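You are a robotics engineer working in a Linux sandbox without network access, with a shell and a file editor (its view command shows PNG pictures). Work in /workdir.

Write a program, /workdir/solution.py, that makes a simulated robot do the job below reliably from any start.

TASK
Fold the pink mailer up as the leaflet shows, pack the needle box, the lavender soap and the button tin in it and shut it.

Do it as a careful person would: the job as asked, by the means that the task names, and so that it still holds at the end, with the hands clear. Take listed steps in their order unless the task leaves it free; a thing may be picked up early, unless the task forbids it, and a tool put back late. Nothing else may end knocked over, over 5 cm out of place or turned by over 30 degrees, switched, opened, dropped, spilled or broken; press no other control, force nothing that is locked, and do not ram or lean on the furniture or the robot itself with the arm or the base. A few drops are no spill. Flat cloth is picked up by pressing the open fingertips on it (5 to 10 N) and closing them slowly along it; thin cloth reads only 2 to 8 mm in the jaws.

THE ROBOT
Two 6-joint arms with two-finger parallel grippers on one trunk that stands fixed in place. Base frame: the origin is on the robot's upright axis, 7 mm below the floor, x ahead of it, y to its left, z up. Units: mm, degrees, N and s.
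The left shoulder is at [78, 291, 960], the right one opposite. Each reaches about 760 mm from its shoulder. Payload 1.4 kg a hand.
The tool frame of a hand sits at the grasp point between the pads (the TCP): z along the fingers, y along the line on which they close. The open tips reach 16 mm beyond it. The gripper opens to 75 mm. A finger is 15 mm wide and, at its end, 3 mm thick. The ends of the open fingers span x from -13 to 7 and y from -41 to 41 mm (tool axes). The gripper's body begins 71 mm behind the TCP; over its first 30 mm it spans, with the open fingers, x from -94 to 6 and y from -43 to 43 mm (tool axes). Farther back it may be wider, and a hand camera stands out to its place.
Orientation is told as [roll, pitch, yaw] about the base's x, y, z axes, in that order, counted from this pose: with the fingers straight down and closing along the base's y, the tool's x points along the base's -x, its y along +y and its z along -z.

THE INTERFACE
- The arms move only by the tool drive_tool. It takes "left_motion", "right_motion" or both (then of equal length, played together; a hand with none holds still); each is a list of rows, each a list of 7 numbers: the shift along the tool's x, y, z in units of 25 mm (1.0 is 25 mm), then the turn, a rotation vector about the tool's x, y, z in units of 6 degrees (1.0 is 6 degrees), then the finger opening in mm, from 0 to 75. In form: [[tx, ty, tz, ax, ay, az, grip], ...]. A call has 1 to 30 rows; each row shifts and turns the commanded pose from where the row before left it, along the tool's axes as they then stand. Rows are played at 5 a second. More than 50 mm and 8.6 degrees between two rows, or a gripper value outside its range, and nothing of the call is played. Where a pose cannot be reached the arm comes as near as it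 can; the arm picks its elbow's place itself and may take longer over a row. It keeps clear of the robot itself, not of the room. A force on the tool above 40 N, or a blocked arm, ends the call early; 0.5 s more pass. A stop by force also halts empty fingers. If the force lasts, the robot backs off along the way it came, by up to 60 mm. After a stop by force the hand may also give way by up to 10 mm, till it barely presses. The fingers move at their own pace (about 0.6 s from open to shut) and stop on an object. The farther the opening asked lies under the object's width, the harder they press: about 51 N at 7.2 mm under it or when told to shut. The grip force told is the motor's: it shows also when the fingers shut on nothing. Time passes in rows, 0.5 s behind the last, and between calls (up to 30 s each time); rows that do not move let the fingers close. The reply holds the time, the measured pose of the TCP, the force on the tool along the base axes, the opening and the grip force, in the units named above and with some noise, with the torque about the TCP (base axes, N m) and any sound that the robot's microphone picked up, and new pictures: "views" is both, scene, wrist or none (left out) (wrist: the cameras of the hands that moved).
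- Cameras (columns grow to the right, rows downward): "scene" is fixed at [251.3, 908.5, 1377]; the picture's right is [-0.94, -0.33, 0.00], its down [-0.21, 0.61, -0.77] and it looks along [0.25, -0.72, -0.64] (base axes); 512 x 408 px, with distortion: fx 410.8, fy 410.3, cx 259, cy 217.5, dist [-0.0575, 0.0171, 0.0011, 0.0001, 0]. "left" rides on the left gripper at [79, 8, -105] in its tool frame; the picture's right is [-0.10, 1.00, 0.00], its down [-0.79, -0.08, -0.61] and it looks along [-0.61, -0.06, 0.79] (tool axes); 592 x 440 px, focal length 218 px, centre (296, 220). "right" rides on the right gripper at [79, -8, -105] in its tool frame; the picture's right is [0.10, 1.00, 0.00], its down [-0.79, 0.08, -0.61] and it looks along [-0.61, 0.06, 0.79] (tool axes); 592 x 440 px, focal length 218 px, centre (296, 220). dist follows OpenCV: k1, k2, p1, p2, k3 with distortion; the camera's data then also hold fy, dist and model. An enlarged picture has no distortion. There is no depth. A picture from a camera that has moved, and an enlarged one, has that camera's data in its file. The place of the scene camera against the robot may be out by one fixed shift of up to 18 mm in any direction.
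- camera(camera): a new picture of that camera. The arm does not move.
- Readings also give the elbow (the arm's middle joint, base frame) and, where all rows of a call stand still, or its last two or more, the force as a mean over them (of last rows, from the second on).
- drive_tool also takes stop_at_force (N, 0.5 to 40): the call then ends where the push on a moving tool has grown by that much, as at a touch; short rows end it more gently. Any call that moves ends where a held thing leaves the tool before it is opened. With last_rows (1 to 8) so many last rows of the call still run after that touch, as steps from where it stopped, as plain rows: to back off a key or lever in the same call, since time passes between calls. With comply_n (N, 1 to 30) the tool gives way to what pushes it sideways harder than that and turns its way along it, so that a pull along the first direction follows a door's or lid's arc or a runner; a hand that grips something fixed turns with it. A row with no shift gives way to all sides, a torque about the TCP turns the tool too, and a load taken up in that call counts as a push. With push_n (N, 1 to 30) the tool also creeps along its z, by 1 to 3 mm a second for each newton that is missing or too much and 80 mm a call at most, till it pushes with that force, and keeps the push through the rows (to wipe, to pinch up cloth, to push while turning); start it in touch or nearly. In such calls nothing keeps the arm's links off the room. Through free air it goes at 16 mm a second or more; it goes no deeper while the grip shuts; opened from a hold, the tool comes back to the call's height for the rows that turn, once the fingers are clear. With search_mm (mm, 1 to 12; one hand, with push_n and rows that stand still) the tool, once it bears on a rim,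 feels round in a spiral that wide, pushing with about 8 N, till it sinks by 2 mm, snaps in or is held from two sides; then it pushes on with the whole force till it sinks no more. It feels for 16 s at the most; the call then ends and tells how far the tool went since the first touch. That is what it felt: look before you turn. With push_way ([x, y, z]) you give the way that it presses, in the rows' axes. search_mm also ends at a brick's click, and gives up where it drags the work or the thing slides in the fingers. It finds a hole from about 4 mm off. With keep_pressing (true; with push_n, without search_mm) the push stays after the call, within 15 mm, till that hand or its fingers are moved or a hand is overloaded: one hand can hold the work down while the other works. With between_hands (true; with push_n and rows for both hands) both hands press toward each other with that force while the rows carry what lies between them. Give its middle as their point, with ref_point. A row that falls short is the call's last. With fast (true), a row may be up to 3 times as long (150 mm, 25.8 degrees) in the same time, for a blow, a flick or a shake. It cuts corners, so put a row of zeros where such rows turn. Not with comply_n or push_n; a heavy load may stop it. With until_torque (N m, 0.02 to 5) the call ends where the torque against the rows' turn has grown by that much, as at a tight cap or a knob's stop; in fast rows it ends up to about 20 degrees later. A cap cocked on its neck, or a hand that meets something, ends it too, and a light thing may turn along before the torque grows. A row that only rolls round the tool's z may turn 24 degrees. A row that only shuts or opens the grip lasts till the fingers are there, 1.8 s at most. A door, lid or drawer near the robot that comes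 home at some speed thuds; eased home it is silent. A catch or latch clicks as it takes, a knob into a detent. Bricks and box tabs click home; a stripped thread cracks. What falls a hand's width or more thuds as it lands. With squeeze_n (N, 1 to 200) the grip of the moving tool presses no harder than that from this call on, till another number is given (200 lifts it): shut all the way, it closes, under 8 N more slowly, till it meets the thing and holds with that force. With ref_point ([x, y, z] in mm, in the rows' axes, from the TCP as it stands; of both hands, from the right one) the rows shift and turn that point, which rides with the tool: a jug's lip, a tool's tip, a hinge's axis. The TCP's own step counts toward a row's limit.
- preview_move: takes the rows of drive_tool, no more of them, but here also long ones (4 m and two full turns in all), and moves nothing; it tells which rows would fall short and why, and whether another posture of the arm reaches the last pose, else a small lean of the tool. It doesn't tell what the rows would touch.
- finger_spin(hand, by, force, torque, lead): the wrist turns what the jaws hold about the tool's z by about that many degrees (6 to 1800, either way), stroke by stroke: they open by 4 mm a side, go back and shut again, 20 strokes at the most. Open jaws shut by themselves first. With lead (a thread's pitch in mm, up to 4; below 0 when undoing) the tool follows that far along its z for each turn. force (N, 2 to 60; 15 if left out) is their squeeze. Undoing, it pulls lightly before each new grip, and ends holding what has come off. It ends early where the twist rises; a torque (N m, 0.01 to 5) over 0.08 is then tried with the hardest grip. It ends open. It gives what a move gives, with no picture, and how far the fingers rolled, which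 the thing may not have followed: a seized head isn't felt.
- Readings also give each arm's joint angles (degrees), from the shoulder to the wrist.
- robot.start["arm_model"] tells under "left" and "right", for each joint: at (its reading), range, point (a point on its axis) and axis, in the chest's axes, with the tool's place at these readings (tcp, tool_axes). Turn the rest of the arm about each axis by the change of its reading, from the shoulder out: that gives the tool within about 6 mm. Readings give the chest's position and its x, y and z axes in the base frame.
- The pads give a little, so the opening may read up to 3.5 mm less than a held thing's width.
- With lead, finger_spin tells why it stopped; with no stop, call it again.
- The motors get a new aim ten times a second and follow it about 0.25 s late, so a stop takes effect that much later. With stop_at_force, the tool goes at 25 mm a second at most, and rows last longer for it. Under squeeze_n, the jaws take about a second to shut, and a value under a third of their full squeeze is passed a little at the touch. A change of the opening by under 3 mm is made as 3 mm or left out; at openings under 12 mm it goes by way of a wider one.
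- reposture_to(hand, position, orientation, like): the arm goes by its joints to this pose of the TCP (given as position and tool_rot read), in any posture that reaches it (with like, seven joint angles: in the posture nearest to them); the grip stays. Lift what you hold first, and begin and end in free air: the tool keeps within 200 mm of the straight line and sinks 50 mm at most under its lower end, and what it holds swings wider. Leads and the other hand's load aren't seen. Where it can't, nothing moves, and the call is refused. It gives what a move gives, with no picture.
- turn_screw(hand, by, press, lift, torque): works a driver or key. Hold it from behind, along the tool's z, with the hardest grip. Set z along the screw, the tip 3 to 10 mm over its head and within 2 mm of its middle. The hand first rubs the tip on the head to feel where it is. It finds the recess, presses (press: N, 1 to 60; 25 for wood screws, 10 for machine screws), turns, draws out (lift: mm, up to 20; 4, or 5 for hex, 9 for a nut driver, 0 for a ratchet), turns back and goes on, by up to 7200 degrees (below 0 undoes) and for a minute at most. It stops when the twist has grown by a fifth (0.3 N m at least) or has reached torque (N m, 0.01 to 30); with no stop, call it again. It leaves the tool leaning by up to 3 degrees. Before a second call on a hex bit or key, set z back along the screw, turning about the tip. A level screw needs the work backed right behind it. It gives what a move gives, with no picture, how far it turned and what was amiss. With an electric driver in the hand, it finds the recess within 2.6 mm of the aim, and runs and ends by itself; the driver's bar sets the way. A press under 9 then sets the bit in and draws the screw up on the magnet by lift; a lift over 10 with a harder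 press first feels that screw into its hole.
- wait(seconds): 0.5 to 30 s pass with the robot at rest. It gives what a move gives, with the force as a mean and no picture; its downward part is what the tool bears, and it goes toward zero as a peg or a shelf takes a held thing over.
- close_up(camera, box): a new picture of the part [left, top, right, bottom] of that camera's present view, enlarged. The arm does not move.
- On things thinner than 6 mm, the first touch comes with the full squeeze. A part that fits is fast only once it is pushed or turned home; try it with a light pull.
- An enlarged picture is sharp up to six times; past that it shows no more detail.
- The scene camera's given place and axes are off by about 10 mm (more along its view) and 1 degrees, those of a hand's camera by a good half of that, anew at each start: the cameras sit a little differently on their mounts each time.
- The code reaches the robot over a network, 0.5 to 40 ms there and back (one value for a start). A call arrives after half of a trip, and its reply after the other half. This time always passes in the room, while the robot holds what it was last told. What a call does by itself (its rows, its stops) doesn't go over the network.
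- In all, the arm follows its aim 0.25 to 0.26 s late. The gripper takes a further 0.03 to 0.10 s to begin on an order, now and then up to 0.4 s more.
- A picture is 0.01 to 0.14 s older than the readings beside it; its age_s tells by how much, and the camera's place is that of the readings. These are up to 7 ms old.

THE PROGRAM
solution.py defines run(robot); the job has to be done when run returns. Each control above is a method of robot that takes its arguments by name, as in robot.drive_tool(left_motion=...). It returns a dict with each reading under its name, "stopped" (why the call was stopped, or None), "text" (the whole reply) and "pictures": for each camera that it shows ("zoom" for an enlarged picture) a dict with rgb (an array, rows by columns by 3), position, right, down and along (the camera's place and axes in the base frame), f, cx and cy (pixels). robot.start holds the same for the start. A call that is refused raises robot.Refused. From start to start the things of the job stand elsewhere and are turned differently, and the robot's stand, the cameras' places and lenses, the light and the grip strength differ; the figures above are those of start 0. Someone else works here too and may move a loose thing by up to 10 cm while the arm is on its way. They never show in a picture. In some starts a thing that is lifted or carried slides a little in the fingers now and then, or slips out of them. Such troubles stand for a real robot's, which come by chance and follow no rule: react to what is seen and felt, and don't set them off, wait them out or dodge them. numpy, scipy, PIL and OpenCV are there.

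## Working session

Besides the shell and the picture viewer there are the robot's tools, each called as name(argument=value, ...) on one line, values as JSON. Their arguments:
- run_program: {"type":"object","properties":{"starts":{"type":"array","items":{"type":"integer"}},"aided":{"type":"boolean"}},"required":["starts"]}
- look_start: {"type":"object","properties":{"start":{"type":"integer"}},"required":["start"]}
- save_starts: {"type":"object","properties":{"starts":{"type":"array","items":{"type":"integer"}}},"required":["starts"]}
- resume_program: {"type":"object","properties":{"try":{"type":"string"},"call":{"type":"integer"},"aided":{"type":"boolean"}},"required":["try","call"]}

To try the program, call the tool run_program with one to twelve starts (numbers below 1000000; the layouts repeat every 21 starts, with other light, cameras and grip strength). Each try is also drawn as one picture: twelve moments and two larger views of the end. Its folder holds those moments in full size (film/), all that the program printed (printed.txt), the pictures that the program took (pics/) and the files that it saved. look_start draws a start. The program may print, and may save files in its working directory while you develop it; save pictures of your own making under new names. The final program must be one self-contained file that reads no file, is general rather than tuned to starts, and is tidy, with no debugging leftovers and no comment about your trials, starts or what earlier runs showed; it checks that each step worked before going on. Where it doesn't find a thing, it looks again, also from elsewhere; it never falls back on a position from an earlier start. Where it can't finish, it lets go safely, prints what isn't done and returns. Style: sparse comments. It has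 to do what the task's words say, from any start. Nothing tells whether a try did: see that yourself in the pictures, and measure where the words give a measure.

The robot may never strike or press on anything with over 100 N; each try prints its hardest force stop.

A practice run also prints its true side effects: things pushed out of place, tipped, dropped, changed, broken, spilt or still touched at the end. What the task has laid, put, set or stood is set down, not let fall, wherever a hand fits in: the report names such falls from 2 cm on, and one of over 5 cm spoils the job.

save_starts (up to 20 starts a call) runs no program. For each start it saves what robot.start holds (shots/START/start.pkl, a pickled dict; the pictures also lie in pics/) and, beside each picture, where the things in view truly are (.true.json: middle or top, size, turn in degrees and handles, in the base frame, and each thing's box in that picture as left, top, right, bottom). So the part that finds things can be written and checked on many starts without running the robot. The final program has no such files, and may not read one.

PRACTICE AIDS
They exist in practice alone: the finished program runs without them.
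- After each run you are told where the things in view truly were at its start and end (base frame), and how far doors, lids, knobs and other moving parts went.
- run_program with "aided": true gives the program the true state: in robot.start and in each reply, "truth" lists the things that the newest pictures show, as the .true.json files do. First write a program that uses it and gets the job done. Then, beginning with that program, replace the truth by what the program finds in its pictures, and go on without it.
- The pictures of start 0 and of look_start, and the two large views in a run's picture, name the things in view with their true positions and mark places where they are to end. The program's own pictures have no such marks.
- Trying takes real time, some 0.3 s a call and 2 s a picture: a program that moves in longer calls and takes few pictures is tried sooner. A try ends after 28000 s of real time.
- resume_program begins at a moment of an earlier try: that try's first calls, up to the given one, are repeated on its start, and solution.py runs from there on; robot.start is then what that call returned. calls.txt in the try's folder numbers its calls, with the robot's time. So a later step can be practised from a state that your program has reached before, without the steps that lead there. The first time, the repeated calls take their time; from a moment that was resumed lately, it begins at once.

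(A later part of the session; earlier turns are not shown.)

```bash
cd /workdir && cat src/20_arm.py | sed -n 1,172p
```

```text
# ---------------------------------------------------------------- arms

STIFFNESS = vec(80, 80, 80, 10, 10, 10)
TYPICAL_LAG, GEAR_LOSS = vec(0.37, 0.65, 0.6, 0.52, 0.7, 0.6), 0.16
TIP_MARKS = np.array([[3.0, -38.7, 14.5], [3.0, 38.7, 14.5]])


class Arm:
    """One arm. Its poses are true poses of the fingertips: joint offsets and friction are made up for."""

    def __init__(self, side, reply):
        self.side = side
        self.offsets = np.zeros(6)
        self.mount = np.zeros(6)
        self.lag, self.sag = TYPICAL_LAG.copy(), np.zeros(6)
        self.read(reply)
        self.grip, self.spot, self.load, self.unsure = 75, 0 * Z, 0, False
        self.restart()

    def read(self, reply):
        axes = Rotation.from_euler('xyz', reply[self.side + '_tool_rot'], degrees=True).as_matrix() @ DOWN
        self.reading = np.array(reply[self.side + '_position'], float) + axes @ TIP, axes
        self.q = solve(self.side, *self.reading)[0]
        self.felt = np.array(reply[self.side + '_contact_force'], float)
        self.width = float(reply[self.side + '_width'])

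    def restart(self):
        self.command = self.reading
        self.aim = self.pose
        self.push, self.way, self.trim = np.zeros(3), np.zeros(6), np.zeros(6)

    @property
    def pose(self):
        return chain(self.side, self.q + self.offsets)[:2]

    @property
    def tip(self):
        return self.pose[0]

    def pressing(self, way):
        """How hard the fingertips press one way, from how far they stand off their aim."""
        levers = torques(self.side, self.q, way)
        return self.push @ way + (self.aim[0] - self.tip) @ way / max(1000 * levers @ (levers / STIFFNESS), 4)

    def joints_for(self, tip, axes):
        q, slack = solve(self.side, tip, axes)
        q = q - self.offsets
        return q, np.minimum(slack + 2, np.minimum(q - JOINT_LOW, JOINT_HIGH - q).min(-1))

    def slack(self, tip, axes):
        return self.joints_for(tip, axes)[1]

    def plan(self, path):
        """One state for each row along waypoints that may name at, axes, push, spot, grip, evenly, step and rows."""
        (tip, axes), push, grip, way, trim = self.aim, self.push, self.grip, self.way, self.trim
        last, spot, states = self.joints_for(tip, axes)[0], self.spot, []
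        for point in path:
            shift, swing = point.get('at', tip) - tip, turn_of(axes.T @ point.get('axes', axes))
            more, opening, spot = point.get('push', push) - push, point.get('grip', grip), point.get('spot', spot)
            count = int(np.ceil(max(point.get('rows', 1), np.linalg.norm(shift) / point.get('step', 25),
                                    np.linalg.norm(swing) / 7.5)))
            for grip in np.linspace(grip if 'evenly' in point else opening, opening, count + 1)[1:]:
                tip, axes, push = tip + shift / count, axes @ turn(swing / count), push + more / count
                q, slack = self.joints_for(tip, axes)
                way = np.clip(way + (q - last) / 0.12, -1, 1)
                trim, last = trim * np.exp(-abs(q - last) / 2), q
                loads = torques(self.side, q, push, spot), own_weight(self.side, q)
                press, weight = np.degrees(loads / STIFFNESS)
                target = q + (self.lag + GEAR_LOSS * abs(press + weight)) * way + self.sag + trim + press
                if slack < 0:
                    raise Trouble(f'the {self.side} hand does not reach {tip.round()}')
                target = np.clip(target, np.maximum(JOINT_LOW + 0.7, [-180, -180, 20, -180, -180, -180]),
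                                 JOINT_HIGH - 0.7)
                states.append(dict(command=chain(self.side, target)[:2], aim=(tip, axes),
                                   push=push, grip=grip, spot=spot, way=way, trim=trim))
        return states

    def nudge(self):
        """Lean on the joints that stuck short of the aim."""
        error = self.joints_for(*self.aim)[0] - self.q
        off = abs(error) > vec(0.08, 0.08, 0.1, 0.15, 0.2, 0.5)
        leaning = np.sign(error) * self.way > 0.9
        self.trim = np.where(off, np.where(leaning, np.clip(self.trim + 0.7 * error, -1, 1), 0), self.trim)
        self.way = np.where(off, np.sign(error), self.way)


def row_toward(start, end):
    """The longest allowed row from one commanded pose toward another, and the pose that it ends in."""
    tcp, axes = start[0] - start[1] @ TIP, start[1]
    shift, swing = end[0] - end[1] @ TIP - tcp, turn_of(axes.T @ end[1])
    count = int(max(np.linalg.norm(shift) / 49, np.linalg.norm(swing) / 8.4)) + 1
    row = [*(axes.T @ shift / count / 25).tolist(), *(swing / count / 6).tolist()]
    axes = axes @ turn(swing / count)
    return row, end if count == 1 else (tcp + shift / count + axes @ TIP, axes)


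class Rig:
    """The robot: both arms and the cameras."""

    def __init__(self, robot):
        self.robot = robot
        self.robot = robot if isinstance(robot, Spy) else Spy(robot)  # DEBUG
        self.left, self.right = self.arms = Arm('left', robot.start), Arm('right', robot.start)
        self.scene_mount = np.zeros(6)
        self.reply, self.clicks = robot.start, 0

    def other(self, arm):
        return self.right if arm is self.left else self.left

    def take(self, reply):
        self.reply = reply
        self.clicks += str(reply.get('heard')).count('click')
        for arm in self.arms:
            arm.read(reply)

    def move(self, arm, *path, **options):
        self.move_together({arm: path}, **options)

    def move_together(self, paths, **options):
        plans = {arm: arm.plan(path) for arm, path in paths.items()}
        due, length = 0, max(len(plan) for plan in plans.values())
        while due < length:
            motion, numbers = {arm.side + '_motion': [] for arm in plans}, []
            while due < length and len(numbers) < 30:
                states = [plan[min(due, len(plan) - 1)] for plan in plans.values()]
                for arm, state in zip(plans, states):
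                    row, command = row_toward(arm.command, state['command'])
                    motion[arm.side + '_motion'].append(row + [float(state['grip'])])
                    vars(arm).update(state, command=command)
                numbers.append(due)
                due += all(arm.command is state['command'] for arm, state in zip(plans, states))
            self.take(self.robot.drive_tool(**motion, **options))
            stop = self.reply['stopped']
            hitch = stop or ''.join(self.reply[key] for key in self.reply if 'out of reach' in key)
            card_slid = 'left the tool' in hitch and not any(arm.load for arm in plans)
            for arm in (self.arms if stop else plans if hitch else ()):
                arm.command, arm.unsure = arm.reading, True
                if not card_slid:
                    arm.restart()
            if card_slid:
                due = numbers[min(int(re.search(r'row (\d+)|$', hitch)[1] or 30), len(numbers)) - 1]
                plans = {arm: plans.get(arm) or arm.plan([{}]) for arm in self.arms}
            elif hitch:
                raise Trouble(hitch)

    def confirm(self, arm):
        """A stop changes the robot's commanded pose: set it to a known one again."""
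        if arm.unsure:
            tip, axes = arm.command
            angles = Rotation.from_matrix(axes @ DOWN).as_euler('xyz', degrees=True)
            with contextlib.suppress(self.robot.Refused):
                self.take(self.robot.reposture_to(hand=arm.side, position=(tip - axes @ TIP).tolist(),
                                                  orientation=angles.tolist()))
                arm.unsure = False

    def settle(self, arm, within=1.2, tries=3):
        for _ in range(tries):
            if np.linalg.norm(arm.tip - arm.aim[0]) < within or np.linalg.norm(arm.felt) > 16:
                return
            arm.nudge()
            self.move(arm, {})

    def view(self, arm=None, box=None):
        """A new picture from a hand's camera, or else from the scene camera."""
        name = arm.side if arm else 'scene'
        if box is None:
            picture = self.robot.camera(camera=name)['pictures'][name]
        else:
            picture = self.robot.close_up(camera=name, box=[int(edge) for edge in box])['pictures']['zoom']
        return View(picture, self, arm)
```

```bash
cd /workdir && python3 - <<'E'
import re,glob,collections
S=collections.defaultdict(list)
for f in sorted(glob.glob('/workdir/runs/1[2-4][0-9]_start*/log.txt')):
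    step='setup';last='';run=f.split('/')[3]
    for l in open(f):
        m=re.match(r'>> (\w+( \w+ -?1)?)',l)
        if m: step=m[1];last=''
        if 'shift' in l: last='shift'
        for s in re.findall(r'sunk(-?\d+)',l):
            last='sunk'+s
            if run>='137': S[step.split()[0]].append(int(s))
        m=re.search(r'STOP (\d+) stopped in row (\d+) \((\w+) hand\): the force on the tool passed its limit at (\d+)',l)
        if m: print(run,step,last,*m.groups())
for k,v in S.items(): print(k,len(v),sorted(v)[:3],sorted(v)[-8:])
E
sed -n 14,60p runs/142_start182/log.txt | cut -c1-110; sed -n 1,14p runs/142_start209/log.txt | cut -c1-110
```

```text
120_start30 fold_ear front 1 shift 208 7 left 40
123_start44 fold_front shift 154 5 left 40
123_start58 start_front shift 121 2 right 62
137_start129 fold_ear back 1 sunk-1 252 7 left 40
137_start129 fold_ear back 1 sunk-2 268 7 left 40
137_start131 fold_ear front 1 sunk0 216 7 left 40
137_start141 fold_ear back 1 sunk-2 265 7 left 40
138_start129 setup sunk-1 6 7 left 40
139_start163 fold_ear back 1 sunk-2 253 1 left 40
139_start166 roll_side sunk-1 550 10 right 40
140_start171 fold_ear back 1 sunk1 252 7 left 40
142_start182 start_lid shift 207 4 left 40
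142_start182 raise_lid sunk13 1184 2 right 123
142_start194 fold_ear back 1 sunk3 244 7 left 40
142_start209 setup shift 47 4 right 40
start_lid 50 [-2, -2, -2] [2, 2, 2, 2, 3, 3, 4, 4]
start_front 48 [-3, -2, -2] [2, 2, 2, 2, 2, 2, 3, 3]
fold_front 57 [-3, -3, -3] [2, 2, 2, 2, 3, 3, 3, 4]
stand_lid 48 [-4, -4, -4] [3, 3, 3, 3, 3, 4, 4, 4]
fold_back 47 [-3, -1, -1] [2, 2, 2, 2, 2, 3, 3, 4]
fold_ear 233 [-4, -4, -3] [3, 3, 4, 4, 4, 4, 4, 4]
start_side 98 [-3, -3, -3] [2, 2, 2, 2, 3, 3, 3, 4]
raise_side 94 [-2, -2, -2] [3, 3, 3, 4, 4, 4, 4, 4]
roll_side 143 [-22, -5, -4] [4, 5, 5, 5, 6, 6, 6, 8]
fold_tuck 44 [-2, -1, -1] [3, 3, 3, 4, 4, 4, 5, 6]
start_wing 88 [-2, -2, -1] [3, 3, 4, 4, 4, 5, 5, 5]
fold_wing 89 [-20, -1, -1] [4, 4, 4, 5, 5, 6, 7, 7]
raise_lid 45 [-1, 0, 0] [5, 5, 5, 5, 6, 7, 8, 13]
tuck_in 53 [-1, 0, 0] [4, 4, 5, 5, 5, 5, 5, 6]
setup 2 [-1, 3] [-1, 3]
>> start_lid plan 25 left sunk2 == 128 [428, 227, 749] y-24 lid=2
>> start_lid    best pose [395 245  25] 17 31
   shift [340. 285.  -3.] 13 left
== 138 [354, 263, 749] y-7 
   shift [363. 303.   7.] 8 left
== 149 [365, 304, 749] y4 
   shift [387. 257.   4.] 2 left
== 162 [400, 264, 749] y6 
   shift [372. 281.  15.] 6 left
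== 173 [392, 276, 749] y14 
   shift [390. 257.  14.] 1 left
== 184 [407, 257, 749] y15 
   shift [381. 245.  15.] 1 left
== 194 [403, 242, 749] y14 
   shift [381. 254.  19.] 3 left
== 203 [399, 248, 749] y18 
   shift [389. 249.  19.] 1 left
   ## STOP 207 stopped in row 4 (left hand): the force on the tool passed its limit at 40 N (the readings are 
TROUBLE stopped in row 4 (left hand): the force on the tool passed its limit at 40 N (the readings are from af
== 218 
>> start_lid    best pose [395 230 -20] 26 6
   shift [371. 215.   7.] 6 left
== 227 [379, 210, 749] y8 
   shift [394. 229.   8.] 2 left
== 239 [409, 219, 749] y9 
   shift [392. 227.   9.] 1 left
== 249 [414, 220, 749] y9 
   shift [381. 230.   9.] 2 left
== 260 [410, 221, 749] y9 
   shift [385. 215.   6.] 4 left
== 271 [399, 206, 749] y5 
   shift [391. 223.   5.] 1 left
== 283 [407, 213, 749] y5 
   shift [392. 222.   5.] 1 left
== 295 [410, 215, 749] y5 
   shift [396. 230.   6.] 1 left
== 306 [415, 221, 749] y6 
plan 30 left sunk3 == 321 [416, 221, 749] y6 lid=16
>> start_front    best pose [395 230 -20] 8 1
   shift [391. 216.   3.] 7 left
== 330 [406, 209, 749] y2 
   shift [393. 221.   2.] 1 left
== 341 [412, 215, 749] y3 
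   shift [381. 230.   3.] 2 left
== 352 [408, 219, 749] y2 
   shift [392. 224.   3.] 1 left
== 363 [410, 220, 749] y3 
   calibrate 0.56 0.89
   bias [-2.3  0.6  0.9] 0.2 [460.7  57.6 751.9] y-95.8  things [-3.  -2.1  1.5] 0 [-3.3 -2.8  2.8] 1 [-2.  -0
== state 34 call 34
   best pose [395  80 -30] 11 1
   shift [407.  29. -63.] 21 left
== 45 [401, 21, 751] y-65 
   shift [455.  63. -38.] 25 right
   ## STOP 47 stopped in row 4 (right hand): the force on the tool passed its limit at 40 N (the readings are 
TROUBLE stopped in row 4 (right hand): the force on the tool passed its limit at 40 N (the readings are from a
== 58 
   best pose [395  80 -30] 11 1
   shift [390.  80. -51.] 21 right
== 67 [370, 78, 751] y-57 
   shift [396.  81. -49.] 5 right
```

```bash
cd /workdir && ./lg.sh 142 182 | cut -c1-700 | sed -n 5,22p; ./lg.sh 142 203 | cut -c1-500 | sed -n 2,16p; grep -n -A22 "^def drags" src/60_work.py | head -5; sed -n 30,58p src/60_work.py; cat exp/chart1.py | head -20
```

```text
>> start_lid B [395 230 -20] 26 6|S [371 215 7] 6 l|== 227 [379, 210] y8 |S [394 229 8] 2 l|== 239 [409, 219] y9 |S [392 227 9] 1 l|== 249 [414, 220] y9 |S [381 230 9] 2 l|== 260 [410, 221] y9 |S [385 215 6] 4 l|== 271 [399, 206] y5 |S [391 223 5] 1 l|== 283 [407, 213] y5 |S [392 222 5] 1 l|== 295 [410, 215] y5 |S [396 230 6] 1 l|== 306 [415, 221] y6 |plan 30 l sunk3 == 321 [416, 221] y6 lid=16
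>> start_front B [395 230 -20] 8 1|S [391 216 3] 7 l|== 330 [406, 209] y2 |S [393 221 2] 1 l|== 341 [412, 215] y3 |S [381 230 3] 2 l|== 352 [408, 219] y2 |S [392 224 3] 1 l|== 363 [410, 220] y3 |plan 21 l sunk3 == 384 [412, 218] y2 front=19 lid=19
>> fold_front plan 6 r sunk2 == 407 [412, 223] y2 front=83 fe-=-9 fe+=-9
>> stand_lid B [395 185 -20] 13 1|S [395 185 -20] 1 l|== 417 [416, 182] y-20 front=80|plan 13 l sunk1 == 439 lid=51 tuck=4
>> fold_back B [395 260 -120] 14 1|S [380 350 -65] 1 l|== 450 [405, 341] y-66 front=78|S [365 350 -100] 1 l|== 460 [383, 341] y-100 |S [395 260 -120] 1 l|== 469 [410, 254] y-120 lid=49|plan 16 r sunk1 == 490 back=73 lid=-32 be-=-10 be+=-10
>> fold_ear front 1 B [410 305 -60] 27 8|S [380 335 -105] 1 l|== 500 [401, 325] y-106 |S [380 350 -95] 1 l|== 510 [407, 347] y-95 front=77|plan 29 l sunk2 == 534 front=83 back=68 fe+=81
>> fold_ear back 1 B [365 335 -90] 33 13|S [365 335 -90] 1 l|== 543 [386, 329] y-90 |B None 26 29|plan 32 r sunk2 == 564 [387, 329] y-89 be+=42
>> fold_ear back 1 plan 17 l sunk3 == 585 be+=82
>> fold_ear front -1 plan 14 l sunk2 == 607 [388, 329] y-90 fe-=81
>> fold_ear back -1 B [320 170 -110] 21 1|S [350 350 -95] 1 l|== 616 [371, 342] y-96 |S [320 245 -110] 1 l|== 625 [341, 243] y-110 |S [320 170 -110] 1 l|== 634 [338, 166] y-110 |plan 21 l sunk-1 == 657 [340, 166] y-111 back=74 be-=78
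>> start_side 1 B [395 260 -120] 22 5|S [380 245 -120] 1 l|== 667 [394, 235] y-121 back=72 ~ tuck=10(4)|S [395 260 -120] 1 l|== 676 [413, 249] y-121 |B [380 305 -110] 15 9|S [380 305 -110] 1 l|== 685 [400, 294] y-111 |plan 16 r sunk0 == 700 [400, 295] y-111 back=69 t+=2 i+=13
>> raise_side 1 B [410 275 -45] 19 12|S [380 335 -105] 1 l|== 710 [401, 325] y-105 ~ i+=18(13)|S [395 335 -65] 1 l|== 721 [413, 330] y-65 |S [410 275 -45] 1 l|== 733 [428, 273] y-45 front=81|plan 18 r sunk0 == 754 [429, 271] y-45 front=80 back=68 o+=43 t+=5 i+=49
>> roll_side 1 B [410 200 -90] 14 1|S [410 200 -90] 1 l|759 slid l 33,-129,46 e -2,2,-0 F 3,1,-1 w2.4 [426, 199] y-90 back=66|== 766 [427, 195] y-90 front=78|plan 14 r sunk4 |sunk-0 |== 812 [423, 196] y-89 be-=78 ~ lid=-38(-32) tuck=10(4)
>> start_side -1 plan 19 l sunk2 == 826 ~ lid=-38(-32)
>> raise_side -1 plan 13 l sunk4 == 848 [416, 199] y-92 i-=49
>> roll_side -1 B [425 185 -105] 21 4|S [425 185 -105] 1 l|854 slid l 47,-39,46 e 1,-1,-1 F -1,-4,0 w2.4 [438, 173] y-106 t1 back=89 fe-=84 be-=83 o-=37|== 861 [439, 174] y-106 |plan 21 l sunk-0 |== 894 [440, 174] y-106 
>> pack needle box B [380 245 -70] 5 1|S [380 245 -70] 1 l|== 911 [401, 235] y-70 |plan 5 l off [2 -9 4] -2 grasp [10 -3 0] held [8 -7 3] above [3 1 -1] slip [-1 5 -5] drift [0 2 0] put [-35 0 9] 2 0 == 943 [402, 234] y-70 BOX[-35 0 9]
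>> pack lavender soap B [380 200 -80] 11 3|S [380 200 -80] 1 l|== 959 [397, 195] y-80 |plan 10 r off [2 8 -4] -1 grasp [2 5 -10] held [7 6 -9] above [8 -0 -9] slip [0 -7 1] drift [-3 2 0] put [30 2 10] -1 0 == 991 SOAP[30 2 10]
 calibrate 0.57 0.71|bias [-7.4 2.2 -0.8] -0.4 [323.6 328.2 746.2] y-72.4 things [1.9 1.1 -1 ] -0 [0.9 -1.1 -1 ] 0 [1.4 0.7 2.6] -82|B [395 230 -20] 26 7|S [341 376 -44] 21 l|== 45 [371, 377] y-46 |S [385 231 -16] 15 l|== 55 [407, 222] y-15 |S [402 235 -21] 2 l|== 66 [421, 233] y-22 |plan 23 l calibrate 0.71 0.84|bias [-18 5.4 -1.2] 0.7 [403 238.4 745.8] y-21.3 things [0.9 1.1 0.4] -0 [2.9 0.9 -1.8] -1 [0.2 0.8 3.1] -83
>> start_lid plan 22 l sunk-1 == 132 lid=13
>> start_front plan 2 l sunk-1 == 150 [423, 233] y-22 front=20 lid=16
>> fold_front plan 6 r sunk-0 == 171 [425, 235] y-22 front=84 fe-=-11 fe+=-11
>> stand_lid B [395 185 -20] 13 1|S [395 185 -20] 1 l|== 181 [414, 183] y-21 front=81|plan 12 l sunk-2 == 204 lid=52 tuck=5
>> fold_back B [395 260 -120] 12 1|S [380 350 -65] 1 l|== 215 [401, 343] y-66 front=79|S [380 335 -110] 1 l|== 226 [401, 330] y-110 |plan 30 r sunk-1 == 247 [400, 329] y-112 back=72 lid=-26
>> fold_ear front 1 B [380 305 -55] 27 10|S [380 350 -70] 1 l|== 257 [402, 347] y-71 front=76|S [380 305 -55] 1 l|== 268 [397, 303] y-56 |B [365 320 -65] 29 9|S [365 320 -65] 1 l|== 279 [384, 314] y-66 |plan 28 l sunk-1 == 300 [383, 313] y-66 front=84 fe+=81
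>> fold_ear back 1 B [365 335 -90] 32 13|S [365 350 -85] 1 l|== 310 [385, 346] y-86 lid=-28|S [365 335 -90] 1 l|== 320 [386, 333] y-90 |plan 32 r sunk-0 == 342 [387, 333] y-90 be+=41
>> fold_ear back 1 plan 19 l sunk2 == 364 be+=82
>> fold_ear front -1 plan 15 l sunk0 == 386 [388, 335] y-90 fe-=82
>> fold_ear back -1 B [320 170 -110] 21 2|S [320 335 -100] 1 l|== 397 [343, 331] y-101 front=82|S [320 170 -110] 1 l|== 407 [338, 170] y-110 |B [380 320 -65] 23 7|S [335 320 -100] 1 l|== 416 [354, 311] y-101 |S [350 365 -85] 1 l|== 427 [371, 361] y-86 |S [380 320 -65] 1 l|== 438 [398, 319] y-66 front=80|plan 23 l sunk-1 == 462 [396, 319] y-64 be-=81
>> start_side 1 B [395 260 -120] 24 5|S [380 350 -100] 1 l|== 473 [402, 346] y-101 front=78|plan 15 r sunk-1 == 489 [402, 347] y-101 back=68 i+=4
>> start_side 1 B None 10 49|plan 16 r sunk-1 == 506 [402, 348] y-101 t+=3 i+=9
>> start_side 1 B None 11 69|plan 17 r sunk-1 == 523 t+=4 i+=29
>> raise_side 1 B [410 290 -70] 17 3|S [410 290 -70] 1 l|== 534 [429, 283] y-71 |plan 18 r sunk-2 == 556 [428, 283] y-71 o+=37 t+=6 i+=48
50:def drags(mailer, goal):
51-    """The ways to draw the mailer by its floor, toward a pose or straight ahead."""
52-    for way, spot in itertools.product(((goal - mailer.pose) * [1, 1, 0] + X, 120 * X), ((0, 0), (0, 35))):
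53-        yield dragging, spot, np.linspace(mailer.pose, mailer.pose + way, 17)
54-

def nudges(blank):
    """The ways to push the flat blank by its edges: each is a stroke, its place and the poses that it brings."""
    for panel, point, outward in zip(EDGE_PANEL[::2], EDGE_POINT[::2], EDGE_OUTWARD[::2]):
        along = 17 * np.cross(Z, outward)
        around = [16 * outward, along - 3 * outward, -along - 3 * outward]
        free, *flanks = blank.distance(blank.at(*point) + around @ blank.axes.T)
        for way in spin(Z, vec(-18, 0, 18)) @ -outward if free > 13 and max(flanks) < 0 else ():
            yield nudging, (NAMES[panel], point[:2], outward[:2]), pushed(blank, point, way, 61 * Y, 147)


def prods(tray):
    """The ways to push the finished tray by its walls."""
    for share in np.linspace(-1, 1, 7):
        sides = [(('outer', s), (s * 138, 40 * share)) for s in (-1, 1)]
        for wall, spot in *sides, ('back', (72 * share, 96)), ('front', (92 * share, -96 - 18 * abs(share))):
            place, axes = tray.on(wall, *spot)
            yield prodding, (wall, spot), pushed(tray, tray.local(place), axes[:, 2] @ tray.axes, 15 * Y, 90)


def drags(mailer, goal):
    """The ways to draw the mailer by its floor, toward a pose or straight ahead."""
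    for way, spot in itertools.product(((goal - mailer.pose) * [1, 1, 0] + X, 120 * X), ((0, 0), (0, 35))):
        yield dragging, spot, np.linspace(mailer.pose, mailer.pose + way, 17)


class Hands:
    """Strokes by one hand while the other holds the mailer down."""

exec(open('/workdir/exp/sim.py').read())
import glob
run=sys.argv[1];ims=[]
for n in sys.argv[2:]:
    H=fake_job(f'{run}/{n}');T=H.table
    im=np.dstack([np.where(T.low<=0,255,np.where(T.low<18,90,0))]*3).astype(np.uint8);im[T.tall<=0]=(255,128,0);im=cv2.resize(im,None,fx=3,fy=3,interpolation=0)
    px=lambda P:(np.array(cells(P)).T[...,::-1]*3).astype(np.int32)
    m=H.mailer;tu,sh=m.placements();P=sh[EDGE_PANEL]+np.einsum('nij,nj->ni',tu[EDGE_PANEL],EDGE_POINT)
    for p,z in zip(px(P),P[:,2]): cv2.circle(im,tuple(map(int,p)),1,(255,0,255) if z<T.height+15 else (120,60,120),-1)
    for t in H.things: cv2.circle(im,tuple(map(int,px(t.middle[None])[0])),10,(0,0,255),2);print(t.name,t.middle)
    print(n,m.pose,T.lack(m,m.pose[None]))
    cv2.putText(im,n,(420,130),0,.7,(0,255,0),2);ims.append(im[90:660,400:1050])
cv2.imwrite('/workdir/v/a.png',np.hstack(ims))
```

```bash
cd /workdir && sed -n 44,52p runs/142_start209/calls.txt | tr '\n' ';'; echo; sed -n 202,211p runs/142_start182/calls.txt | tr '\n' ';'; echo; cat > exp/rs.py <<'E'
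exec(open('/workdir/exp/feas.py').read())
H=fake_job(sys.argv[1]);b=Hands.begin
def begin(H,plan):
    g=0;arm=plan.arm
    for p in plan.path[:4]: g=p.get('grip',g);m=p['shape'];print(arm.side[0],m.local(p['at']).round(),p['at'].round(),'z',p['axes'][:,2],'x',p['axes'][:,0],p['q'].round(),p.get('push'),round(float(H.table.inland(p['at']))))
    return b(H,plan)
Hands.begin=begin
d=Fake.drive_tool
def drive(s,**k):
    r=d(s,**k);a=H.rig.left if 'left_motion' in k else H.rig.right;print(callno(H)+1,a.side[0],len(k[a.side+'_motion']),a.aim[0].round(),end='; ');return r
Fake.drive_tool=drive
print([ (a.side,a.tip.round(),a.q.round()) for a in H.rig.arms])
H.shift(vec(*map(float,sys.argv[2:5])));print()
E
OMP_NUM_THREADS=1 python3 exp/rs.py 142_start209/45 395 80 -30 | cut -c1-600;  OMP_NUM_THREADS=1 python3 exp/rs.py 142_start182/203 395 245 25 | cut -c1-600
```

```text
44 117.5 s camera;45 117.5 s close_up;46 127.1 s drive_tool;47 128.4 s drive_tool;48 129.8 s drive_tool;49 131.5 s drive_tool;50 132.8 s drive_tool;51 134.6 s drive_tool;52 135.3 s reposture_to;
202 582.3 s camera;203 582.3 s close_up;204 589.3 s drive_tool;205 598.9 s drive_tool;206 599.6 s drive_tool;207 600.9 s drive_tool;208 602.2 s drive_tool;209 603.9 s drive_tool;210 605.2 s drive_tool;211 607.0 s drive_tool;
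[('left', array([437., 191., 921.]), array([  1.,  36.,  79.,  66., -38., -12.])), ('right', array([437., -76., 921.]), array([13., 35., 81., 53., 40., 30.]))]
   shift [455.  63. -38.] 25 right
r [192. -74.  23.] [ 414. -182.  775.] z [ 0.1 -0.2 -1. ] x [-0.5  0.9 -0.2] [ 17.  33. 105.  40. -10.  79.] None 178
r [192. -70.  -0.] [ 418. -181.  752.] z [ 0.1 -0.2 -1. ] x [-0.5  0.9 -0.2] [ 17.  37. 105.  36. -10.  79.] None 181
r [191. -56.  -0.] [ 430. -174.  752.] z [ 0.1 -0.2 -1. ] x [-0.5  0.9 -0.2] [ 17.  40. 101.  38. -10.  80.] [ 1.8  0.9 -3. ] 192
r [191. -56.   0.] [ 506. -145.  752.] z [ 0.2 -0.2 -1. ] x [-0.6  0.7 -0.3] [ 20.  54.  74.  47. -14.  68.] [ 1.5  1.3 -3. ] 262
46 r 16 [ 414. -182.  775.]; 47 r 20 [573. -98. 753.]; 48 r 3 [573. -98. 753.]; 49 r 5 [ 564. -110.  779.]; 50 l 10 [427. 216. 930.]; 51 r 13 [468. -22. 921.]; 
[('left', array([295., 416., 928.]), array([ 38.,  11., 103.,  71., -29.,  55.])), ('right', array([336., 179., 919.]), array([47., 39., 75., 31., 25., 71.]))]
   shift [389. 249.  19.] 1 left
l [ 0.  0. 25.] [382. 254. 773.] z [ 0.  0. -1.] x [-0.4 -0.9  0. ] [ -1.  29. 115.  36.   0. -65.] [0. 0. 0.] 239
l [0. 0. 0.] [382. 254. 748.] z [ 0.  0. -1.] x [-0.4 -0.9  0. ] [ -1.  33. 116.  31.   0. -65.] [-0. -0. -6.] 239
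l [0. 0. 0.] [382. 254. 748.] z [ 0.  0. -1.] x [-0.4 -0.9  0. ] [ -1.  33. 116.  31.   0. -65.] [ 2.1 -1.4 -6. ] 239
l [0. 0. 0.] [386. 252. 748.] z [ 0.  0. -1.] x [-0.4 -0.9  0. ] [ -2.  33. 115.  32.   0. -65.] [ 2.1 -1.4 -6. ] 242
204 r 20 [ 330. -426.  980.]; 205 l 27 [382. 254. 773.]; 206 l 11 [389. 249. 748.]; 207 l 3 [389. 249. 748.]; 208 l 5 [389. 249. 773.]; 209 r 27 [265. 199. 905.]; 210 l 24 [304. 412. 928.]; 
```

```bash
cd /workdir && grep -l "sunk-2[0-9]" runs/1{37,39,40,42}_start*/log.txt; grep -h -B3 -A12 "fold_wing.*sunk-20" runs/1{37,39,40,42}_start*/log.txt | cut -c1-160; grep -h -B1 -A3 "sunk-22" runs/1{37,39,40,42}_start*/log.txt | cut -c1-160; sed -n '/    def roll_side/,/    def pack/p' src/70_job.py
```

```text
runs/137_start133/log.txt
runs/137_start135/log.txt
>> raise_side 1 plan 6 right sunk2 == 328 o+=38 i+=49
>> roll_side 1 plan 14 right sunk-22 336 .down r 77,20,60 e -1,-5,0 F 3,-5,4 w46.7 [396, 29, 749] y-80 front=92 back=70 fe-=81 fe+=90 be+=91 o+=90 t+=11 i+=100
338 .ease l -95,-29,67 e -0,-7,20 F -1,2,16  
sunk8 343 .down r 76,20,51 e -4,-5,-0 F 5,-4,3 w40.5 [395, 28, 749] y-80 back=91 be-=86 i+=122
345 .down r 75,22,43 e -3,-3,4 F 2,-1,6 w44.6 [395, 29, 749] y-80 front=89 i+=124
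    def roll_side(self, side):
        def recipe(mailer):
            points = [straddling(mailer.folded(side_folds(side, values)), side, *more) for values, *more in (
                ((62, 10, 66), 18, 12, 43, 28, 1), ((76, 10, 72), 21, 2, 44, 32, 2), ((88, 10, 80), 21, 0, 45, 36, 3),
                ((89, 12, 96), 21, 0, 45, 38, 1), ((90, 12, 116), 24, 0, 46, 38, 4), ((90, 13, 121), 36, 0, 56, 38, 4),
                ((90, 15, 123), 50, 0, 68, 38, 3))]
            first = dict(points[0], at=points[0]['at'] + mailer.way(75 * side, 0, -8), shape=mailer, push=0 * Z, touch=[])
            holds = far_pins(mailer, side) if second else [dict(clasp(mailer, 'front', -side), then=clasp(mailer, 'back', -side))]
            return [[first, *points, palming(mailer.folded(side_folds(side, (90, 60, 120))), side, 26)]], holds

        second = self.mailer.rolled(-side)
        arm, path = self.prepare(recipe, vec(410, 40, -88), 26)
        sprung, self.mailer = self.mailer.folded(side_folds(side, (52, 36, 74))), path[4]['shape']
        try:
            self.go_down(arm, *path[1:5])
            if not second:
                self.ease('front')
                self.change_clasp('back', -side)
            for point in path[5:-1]:
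                self.go_down(arm, point)
            self.press_home(arm, path[-1], None if second else -side)
        finally:
            self.mailer = sprung
            self.rig.move(arm, dict(push=arm.push / 2, rows=2), dict(grip=min(arm.width + 16, 75), rows=4),
                          dict(push=0 * Z, rows=3), dict(at=vec(*arm.aim[0][:2], self.table.height + 100), spot=0 * Z, step=15))
        self.look(path[-1]['shape'].latched())

    def go_down(self, arm, *path, squeeze=7):
        self.rig.move(arm, *path, squeeze_n=squeeze)
        self.note(arm, '.down')  # DEBUG
        aside, _, above = (arm.tip - arm.aim[0]) @ self.mailer.axes
        if abs(aside) > 22 or above > 16:
            raise Trouble('an inner wall does not go down')

    def change_clasp(self, wall, side):
        self.mailer = self.mailer.folded({'front': 87, 'back': 83 if wall == 'front' else self.mailer['back']})
        self.change_hold(clasp(self.mailer, wall, side))

    def ease(self, wall):
        """Turn the clasped wall back from its stop: there it would stand under the side's top."""
        v, (tip, _), (_, axes) = 1 if wall == 'back' else -1, self.holder.aim, self.holder.pose
        crease, back = self.mailer.at(0, v * HALF_DEPTH, 0), turn(self.mailer.way(-v * 5, 0))
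        self.rig.move(self.holder, dict(push=-4 * Z, rows=2), dict(at=crease + back @ (tip - crease), axes=back @ axes, rows=3))
        self.note(self.holder, '.ease')  # DEBUG

    def bear_down(self, arm, palm, force):
        """Press with the palm till the motors feel about some force."""
        for _ in range(6):
            more = np.clip(force - np.linalg.norm(arm.felt), -12, 12)
            if abs(more) > 1.5:
                self.rig.move(arm, dict(palm, push=arm.push - 0.7 * more * Z, spot=PALM_EDGE, grip=arm.grip, rows=2))

    def press_tabs(self, arm, palm, width):
        """Close the fingers just so far that a side's tabs stand over their slots, for a clamped side cannot sink; press it."""
        self.rig.move(arm, dict(at=palm['at'] + 14 * Z, push=0 * Z, rows=4))
        asked = width + 0.2
        for _ in range(6):
            self.rig.move(arm, dict(grip=palm['grip'], rows=3), dict(grip=asked, rows=4))
            self.note(arm, f'.a{asked:.1f}')  # DEBUG
            if abs(arm.width - width) < 0.31:
                break
            asked += np.clip(0.5 * (width - arm.width), -1, 1)
        self.bear_down(arm, palm, 32)
        self.note(arm, '.hard')  # DEBUG
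        self.rig.move(arm, dict(grip=palm['grip'], rows=6))
        self.note(arm, '.open')  # DEBUG

    def press_home(self, arm, palm, open_side):
        """Press a side till it clicks; an open side's ears set the walls upright meanwhile."""
        home = self.rig.clicks + 2
        if open_side:
            self.ease('back')
        self.go_down(arm, dict(palm, push=-11 * Z, grip=arm.grip), dict(grip=palm['grip'], rows=7), squeeze=30)
        self.bear_down(arm, palm, 22)
        for wall, width in zip((None, None, None, 'front', None, 'back', None), (9.7, 9.4, 10, 9.7, 9.2, 9.7, 9.2)):
            if open_side and wall:
                self.bear_down(arm, palm, 16)
                self.change_clasp(wall, open_side)
                self.ease(wall)
            with contextlib.suppress(Trouble):
                self.press_tabs(arm, palm, width)
            if self.rig.clicks >= home:
                return

    def find(self, thing):
        """Look for a thing where it was last, then in the mailer and farther afield."""
        around = [thing.middle + 140 * heading(angle) for angle in (125, -125, 0)]
        for place, slant in (thing.middle, 0.5), (self.mailer.centre, 0.3), *zip(around, (0.5, 0.9, 0.5)):
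            if locate(thing, self.watch(place, slant)[:2], 150 + 1.5 * np.linalg.norm(place - thing.middle)):
                return
        raise Trouble(f'the {thing.name} is not to be seen')

    def take_aim(self, arm, thing, over, grasp, *onward):
        """Look at a thing from close above; returns the path set right for it, if that path still does."""
        thing.middle, yaw = grasp['at'] + 5 * Z, thing.yaw
        self.snap(arm, 'over')  # DEBUG
        if not locate(thing, [self.rig.view(arm)], 70):
            raise Trouble(f'the {thing.name} is not where it was')
        print('  off', (thing.middle - grasp['at'] - 5 * Z).round(), round(thing.yaw - yaw), end=' ')  # DEBUG
        points = [dict(over, options=over['axes'][None], wish=lambda _: 0), dict(grasp, at=thing.middle + 18 * Z),
                  dict(grasp, at=thing.middle - 5 * Z, steady=200), *onward]
        return self.planner.stroke(arm, points)[1] if thing.round or abs(sin(thing.yaw - yaw)) < 0.15 else None

    def put_in(self, arm, thing, over, near, grasp, above, down):
        self.rig.move(arm, near, grasp)
        self.rig.settle(arm)
        self.snap(arm, 'grasp', thing)  # DEBUG
        self.rig.move(arm, dict(grip=0, rows=7), squeeze_n=20)
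        if abs(arm.width + 1.5 - thing.size[2]) < 5:
            self.lay_flat(arm)
            raise Trouble(f'the {thing.name} has rolled onto its edge')
        self.rig.move(arm, dict(over, grip=0))
        self.snap(arm, 'held', thing)  # DEBUG
        self.carry(arm, thing, above)
        self.set_down(arm, thing, above, down, above['axes'] @ grasp['axes'].T)

    def lay_flat(self, arm):
        """Tip over what stands on its edge between the fingers."""
        top, axes = arm.aim[0] + 28 * Z, arm.aim[1]
        aside = max(top + 48 * axes[:, 1], top - 48 * axes[:, 1], key=lambda place: arm.slack(place, axes))
        self.rig.move(arm, dict(grip=75, rows=5), dict(at=top, step=10), dict(at=aside, step=5), dict(at=aside + 20 * Z))

    def carry(self, arm, thing, point):
        """Take a thing to a point; if there is no way, it is set down where it has got to."""
        for _ in range(4):
            thing.middle = vec(*arm.tip[:2], self.table.height + 12)
            if abs(arm.width + 1.5 - thing.size[1]) > 5:
                raise Trouble(f'the {thing.name} is not in the fingers')
            if np.linalg.norm(arm.aim[0] - point['at']) < 1:
                return
            arm.load = thing.size[0] / 2 + 8
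            with contextlib.suppress(Trouble):
                self.approach(arm, dict(point, grip=0))
            arm.load = 0
        self.rig.move(arm, dict(at=thing.middle - 8 * Z, step=5), stop_at_force=10)
        raise Trouble(f'there is no way for the {thing.name}')

    def set_down(self, arm, thing, above, down, turned):
        """Set a thing into its slot, as the hand's own camera sees both."""
        self.snap(arm, 'above', thing)  # DEBUG
        view, across = self.rig.view(arm), above['axes'][:, 1]
        thing.middle = due = arm.tip + 5 * turned[:, 2]
        locate(thing, [view], 55, turned)
        slip = np.cross(across, np.cross(thing.middle - due, across))
        drift = fitted([view], self.mailer, [1.5] * len(CREASES)).at(*thing.slot) - self.mailer.at(*thing.slot)
        print('slip', (slip @ self.mailer.axes).round(), 'drift', (drift @ self.mailer.axes).round(), end=' ')  # DEBUG
        down = dict(down, at=down['at'] + (np.clip(drift, -7, 7) - slip) * [1, 1, 0])
        self.rig.move(arm, dict(down, at=0.75 * down['at'] + 0.25 * above['at'], grip=0))
        self.rig.settle(arm)
        self.rig.move(arm, dict(down, grip=0, step=6), dict(rows=2), dict(down, rows=4))
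        self.rig.move(arm, dict(at=above['at'], step=14))
        self.snap(arm, 'after', thing)  # DEBUG
        thing.middle = self.mailer.at(*thing.slot)
        if not outlines_of(thing, self.rig.view(arm), 30):
            raise Trouble(f'the {thing.name} is not seen in the mailer')

    def pack(self, thing):
```

```bash
cd /workdir && python3 - <<'E'
import sys;sys.path.insert(0,'exp')
from ed import sub
sub('src/60_work.py',"""        if place[2] - arm.tip[2] > 19:
""","""        if abs(place[2] - arm.tip[2] + 1) > 10 + 1.5 * self.failures:
""")
p='src/55_strokes.py'
sub(p,"""    return [beside(shapes[0], edge, 18, 22), beside(shapes[0], edge, 14), *pushing,
""","""    return [beside(shapes[0], edge, 18, 22), beside(shapes[0], edge, 14, step=6), dict(pushing[0], step=5), *pushing[1:],
""")
sub(p,"""    return [point(shapes[0], 25, 0 * Z), point(shapes[0], 0, -6 * Z), *drawing,""","""    return [point(shapes[0], 25, 0 * Z), dict(point(shapes[0], 0, -6 * Z), rows=7), *drawing,""")
E
./build.sh exp/full.py; OMP_NUM_THREADS=1 timeout 200 python3 exp/walk.py 9 6; cat build.sh; ./build.sh; wc solution.py; grep -c DEBUG solution.py; awk 'length>130' solution.py | head; python3 -m pyflakes solution.py 2>&1 | head; python3 - <<'E'
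import ast,re,collections
s=open('/workdir/solution.py').read();t=ast.parse(s)
names=[n.name for n in ast.walk(t) if isinstance(n,(ast.FunctionDef,ast.ClassDef))]
for n in t.body:
    if isinstance(n,ast.Assign): names+=[x.id for tt in n.targets for x in ast.walk(tt) if isinstance(x,ast.Name)]
    if isinstance(n,(ast.Import,ast.ImportFrom)): names+=[a.asname or a.name for a in n.names]
print('unused',[n for n in set(names) if len(re.findall(r'\b'+n+r'\b',s))<2])
print(re.findall(r'.*(?:print|open)\(.*',s))
E
grep -n "#" solution.py | cut -c1-170
```

```text
9 1272s cpu 29 shifts 4
6 1502s cpu 53 shifts 13
#!/bin/bash
cd /workdir; cat src/*.py exp/dbg.py > /tmp/l.py
if [ -z "$1" ]; then cat src/*.py | grep -v '# DEBUG$' > solution.py; else cat /tmp/l.py "$@" > solution.py; fi
python3 exp/chk.py
  2416  14993 121673 solution.py
0
python3.13: No module named pyflakes
unused ['run', '__getitem__', '__setitem__']
["        print('The mailer is folded, packed and shut.')", "        print(f'Stopped: {trouble}. Not done:', ', '.join(job.undone()) if job else 'the whole job')"]
82:# ---------------------------------------------------------------- kinematics
142:# ---------------------------------------------------------------- arms
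313:# ---------------------------------------------------------------- the mailer's shape
407:        self.state = np.array(state, float)  # x, y, z, yaw, roll about the lower edge of the floor, the creases
544:    # The lid's wings and tuck come down along the walls: the things keep well off these, the tin on the other two.
549:# ---------------------------------------------------------------- seeing
574:        self.tones = np.dstack([red + blue - 2 * green, red - blue, red])  # pinkness, warmth, brightness
792:# ---------------------------------------------------------------- following the mailer
885:# ---------------------------------------------------------------- the table and the things on it
1018:# ---------------------------------------------------------------- keeping clear
1050:BALL_GROUPS = [24, 48, 62, 66, 68, 74]  # finger, finger, palm, camera, wrist, forearm, upper arm
1256:# ---------------------------------------------------------------- getting to know the place
1337:# ---------------------------------------------------------------- strokes
1594:# ---------------------------------------------------------------- working with both hands
1597:EASY, HARD = 28, 60  # costs of plans
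1936:# ---------------------------------------------------------------- the job
1939:SQUARE = vec(400, 20, -85)  # a pose in which most steps are in easy reach
1940:TRUNK = 168  # how far ahead the trunk overhangs the table
2018:        if self.mailer['front'] < 38:  # the fingers have passed over the wall, so it is flatter than it looks
```

```bash
cd /workdir && mkdir -p bak/143 && cp -r src solution.py bak/143/
```

```text
(no output)
```

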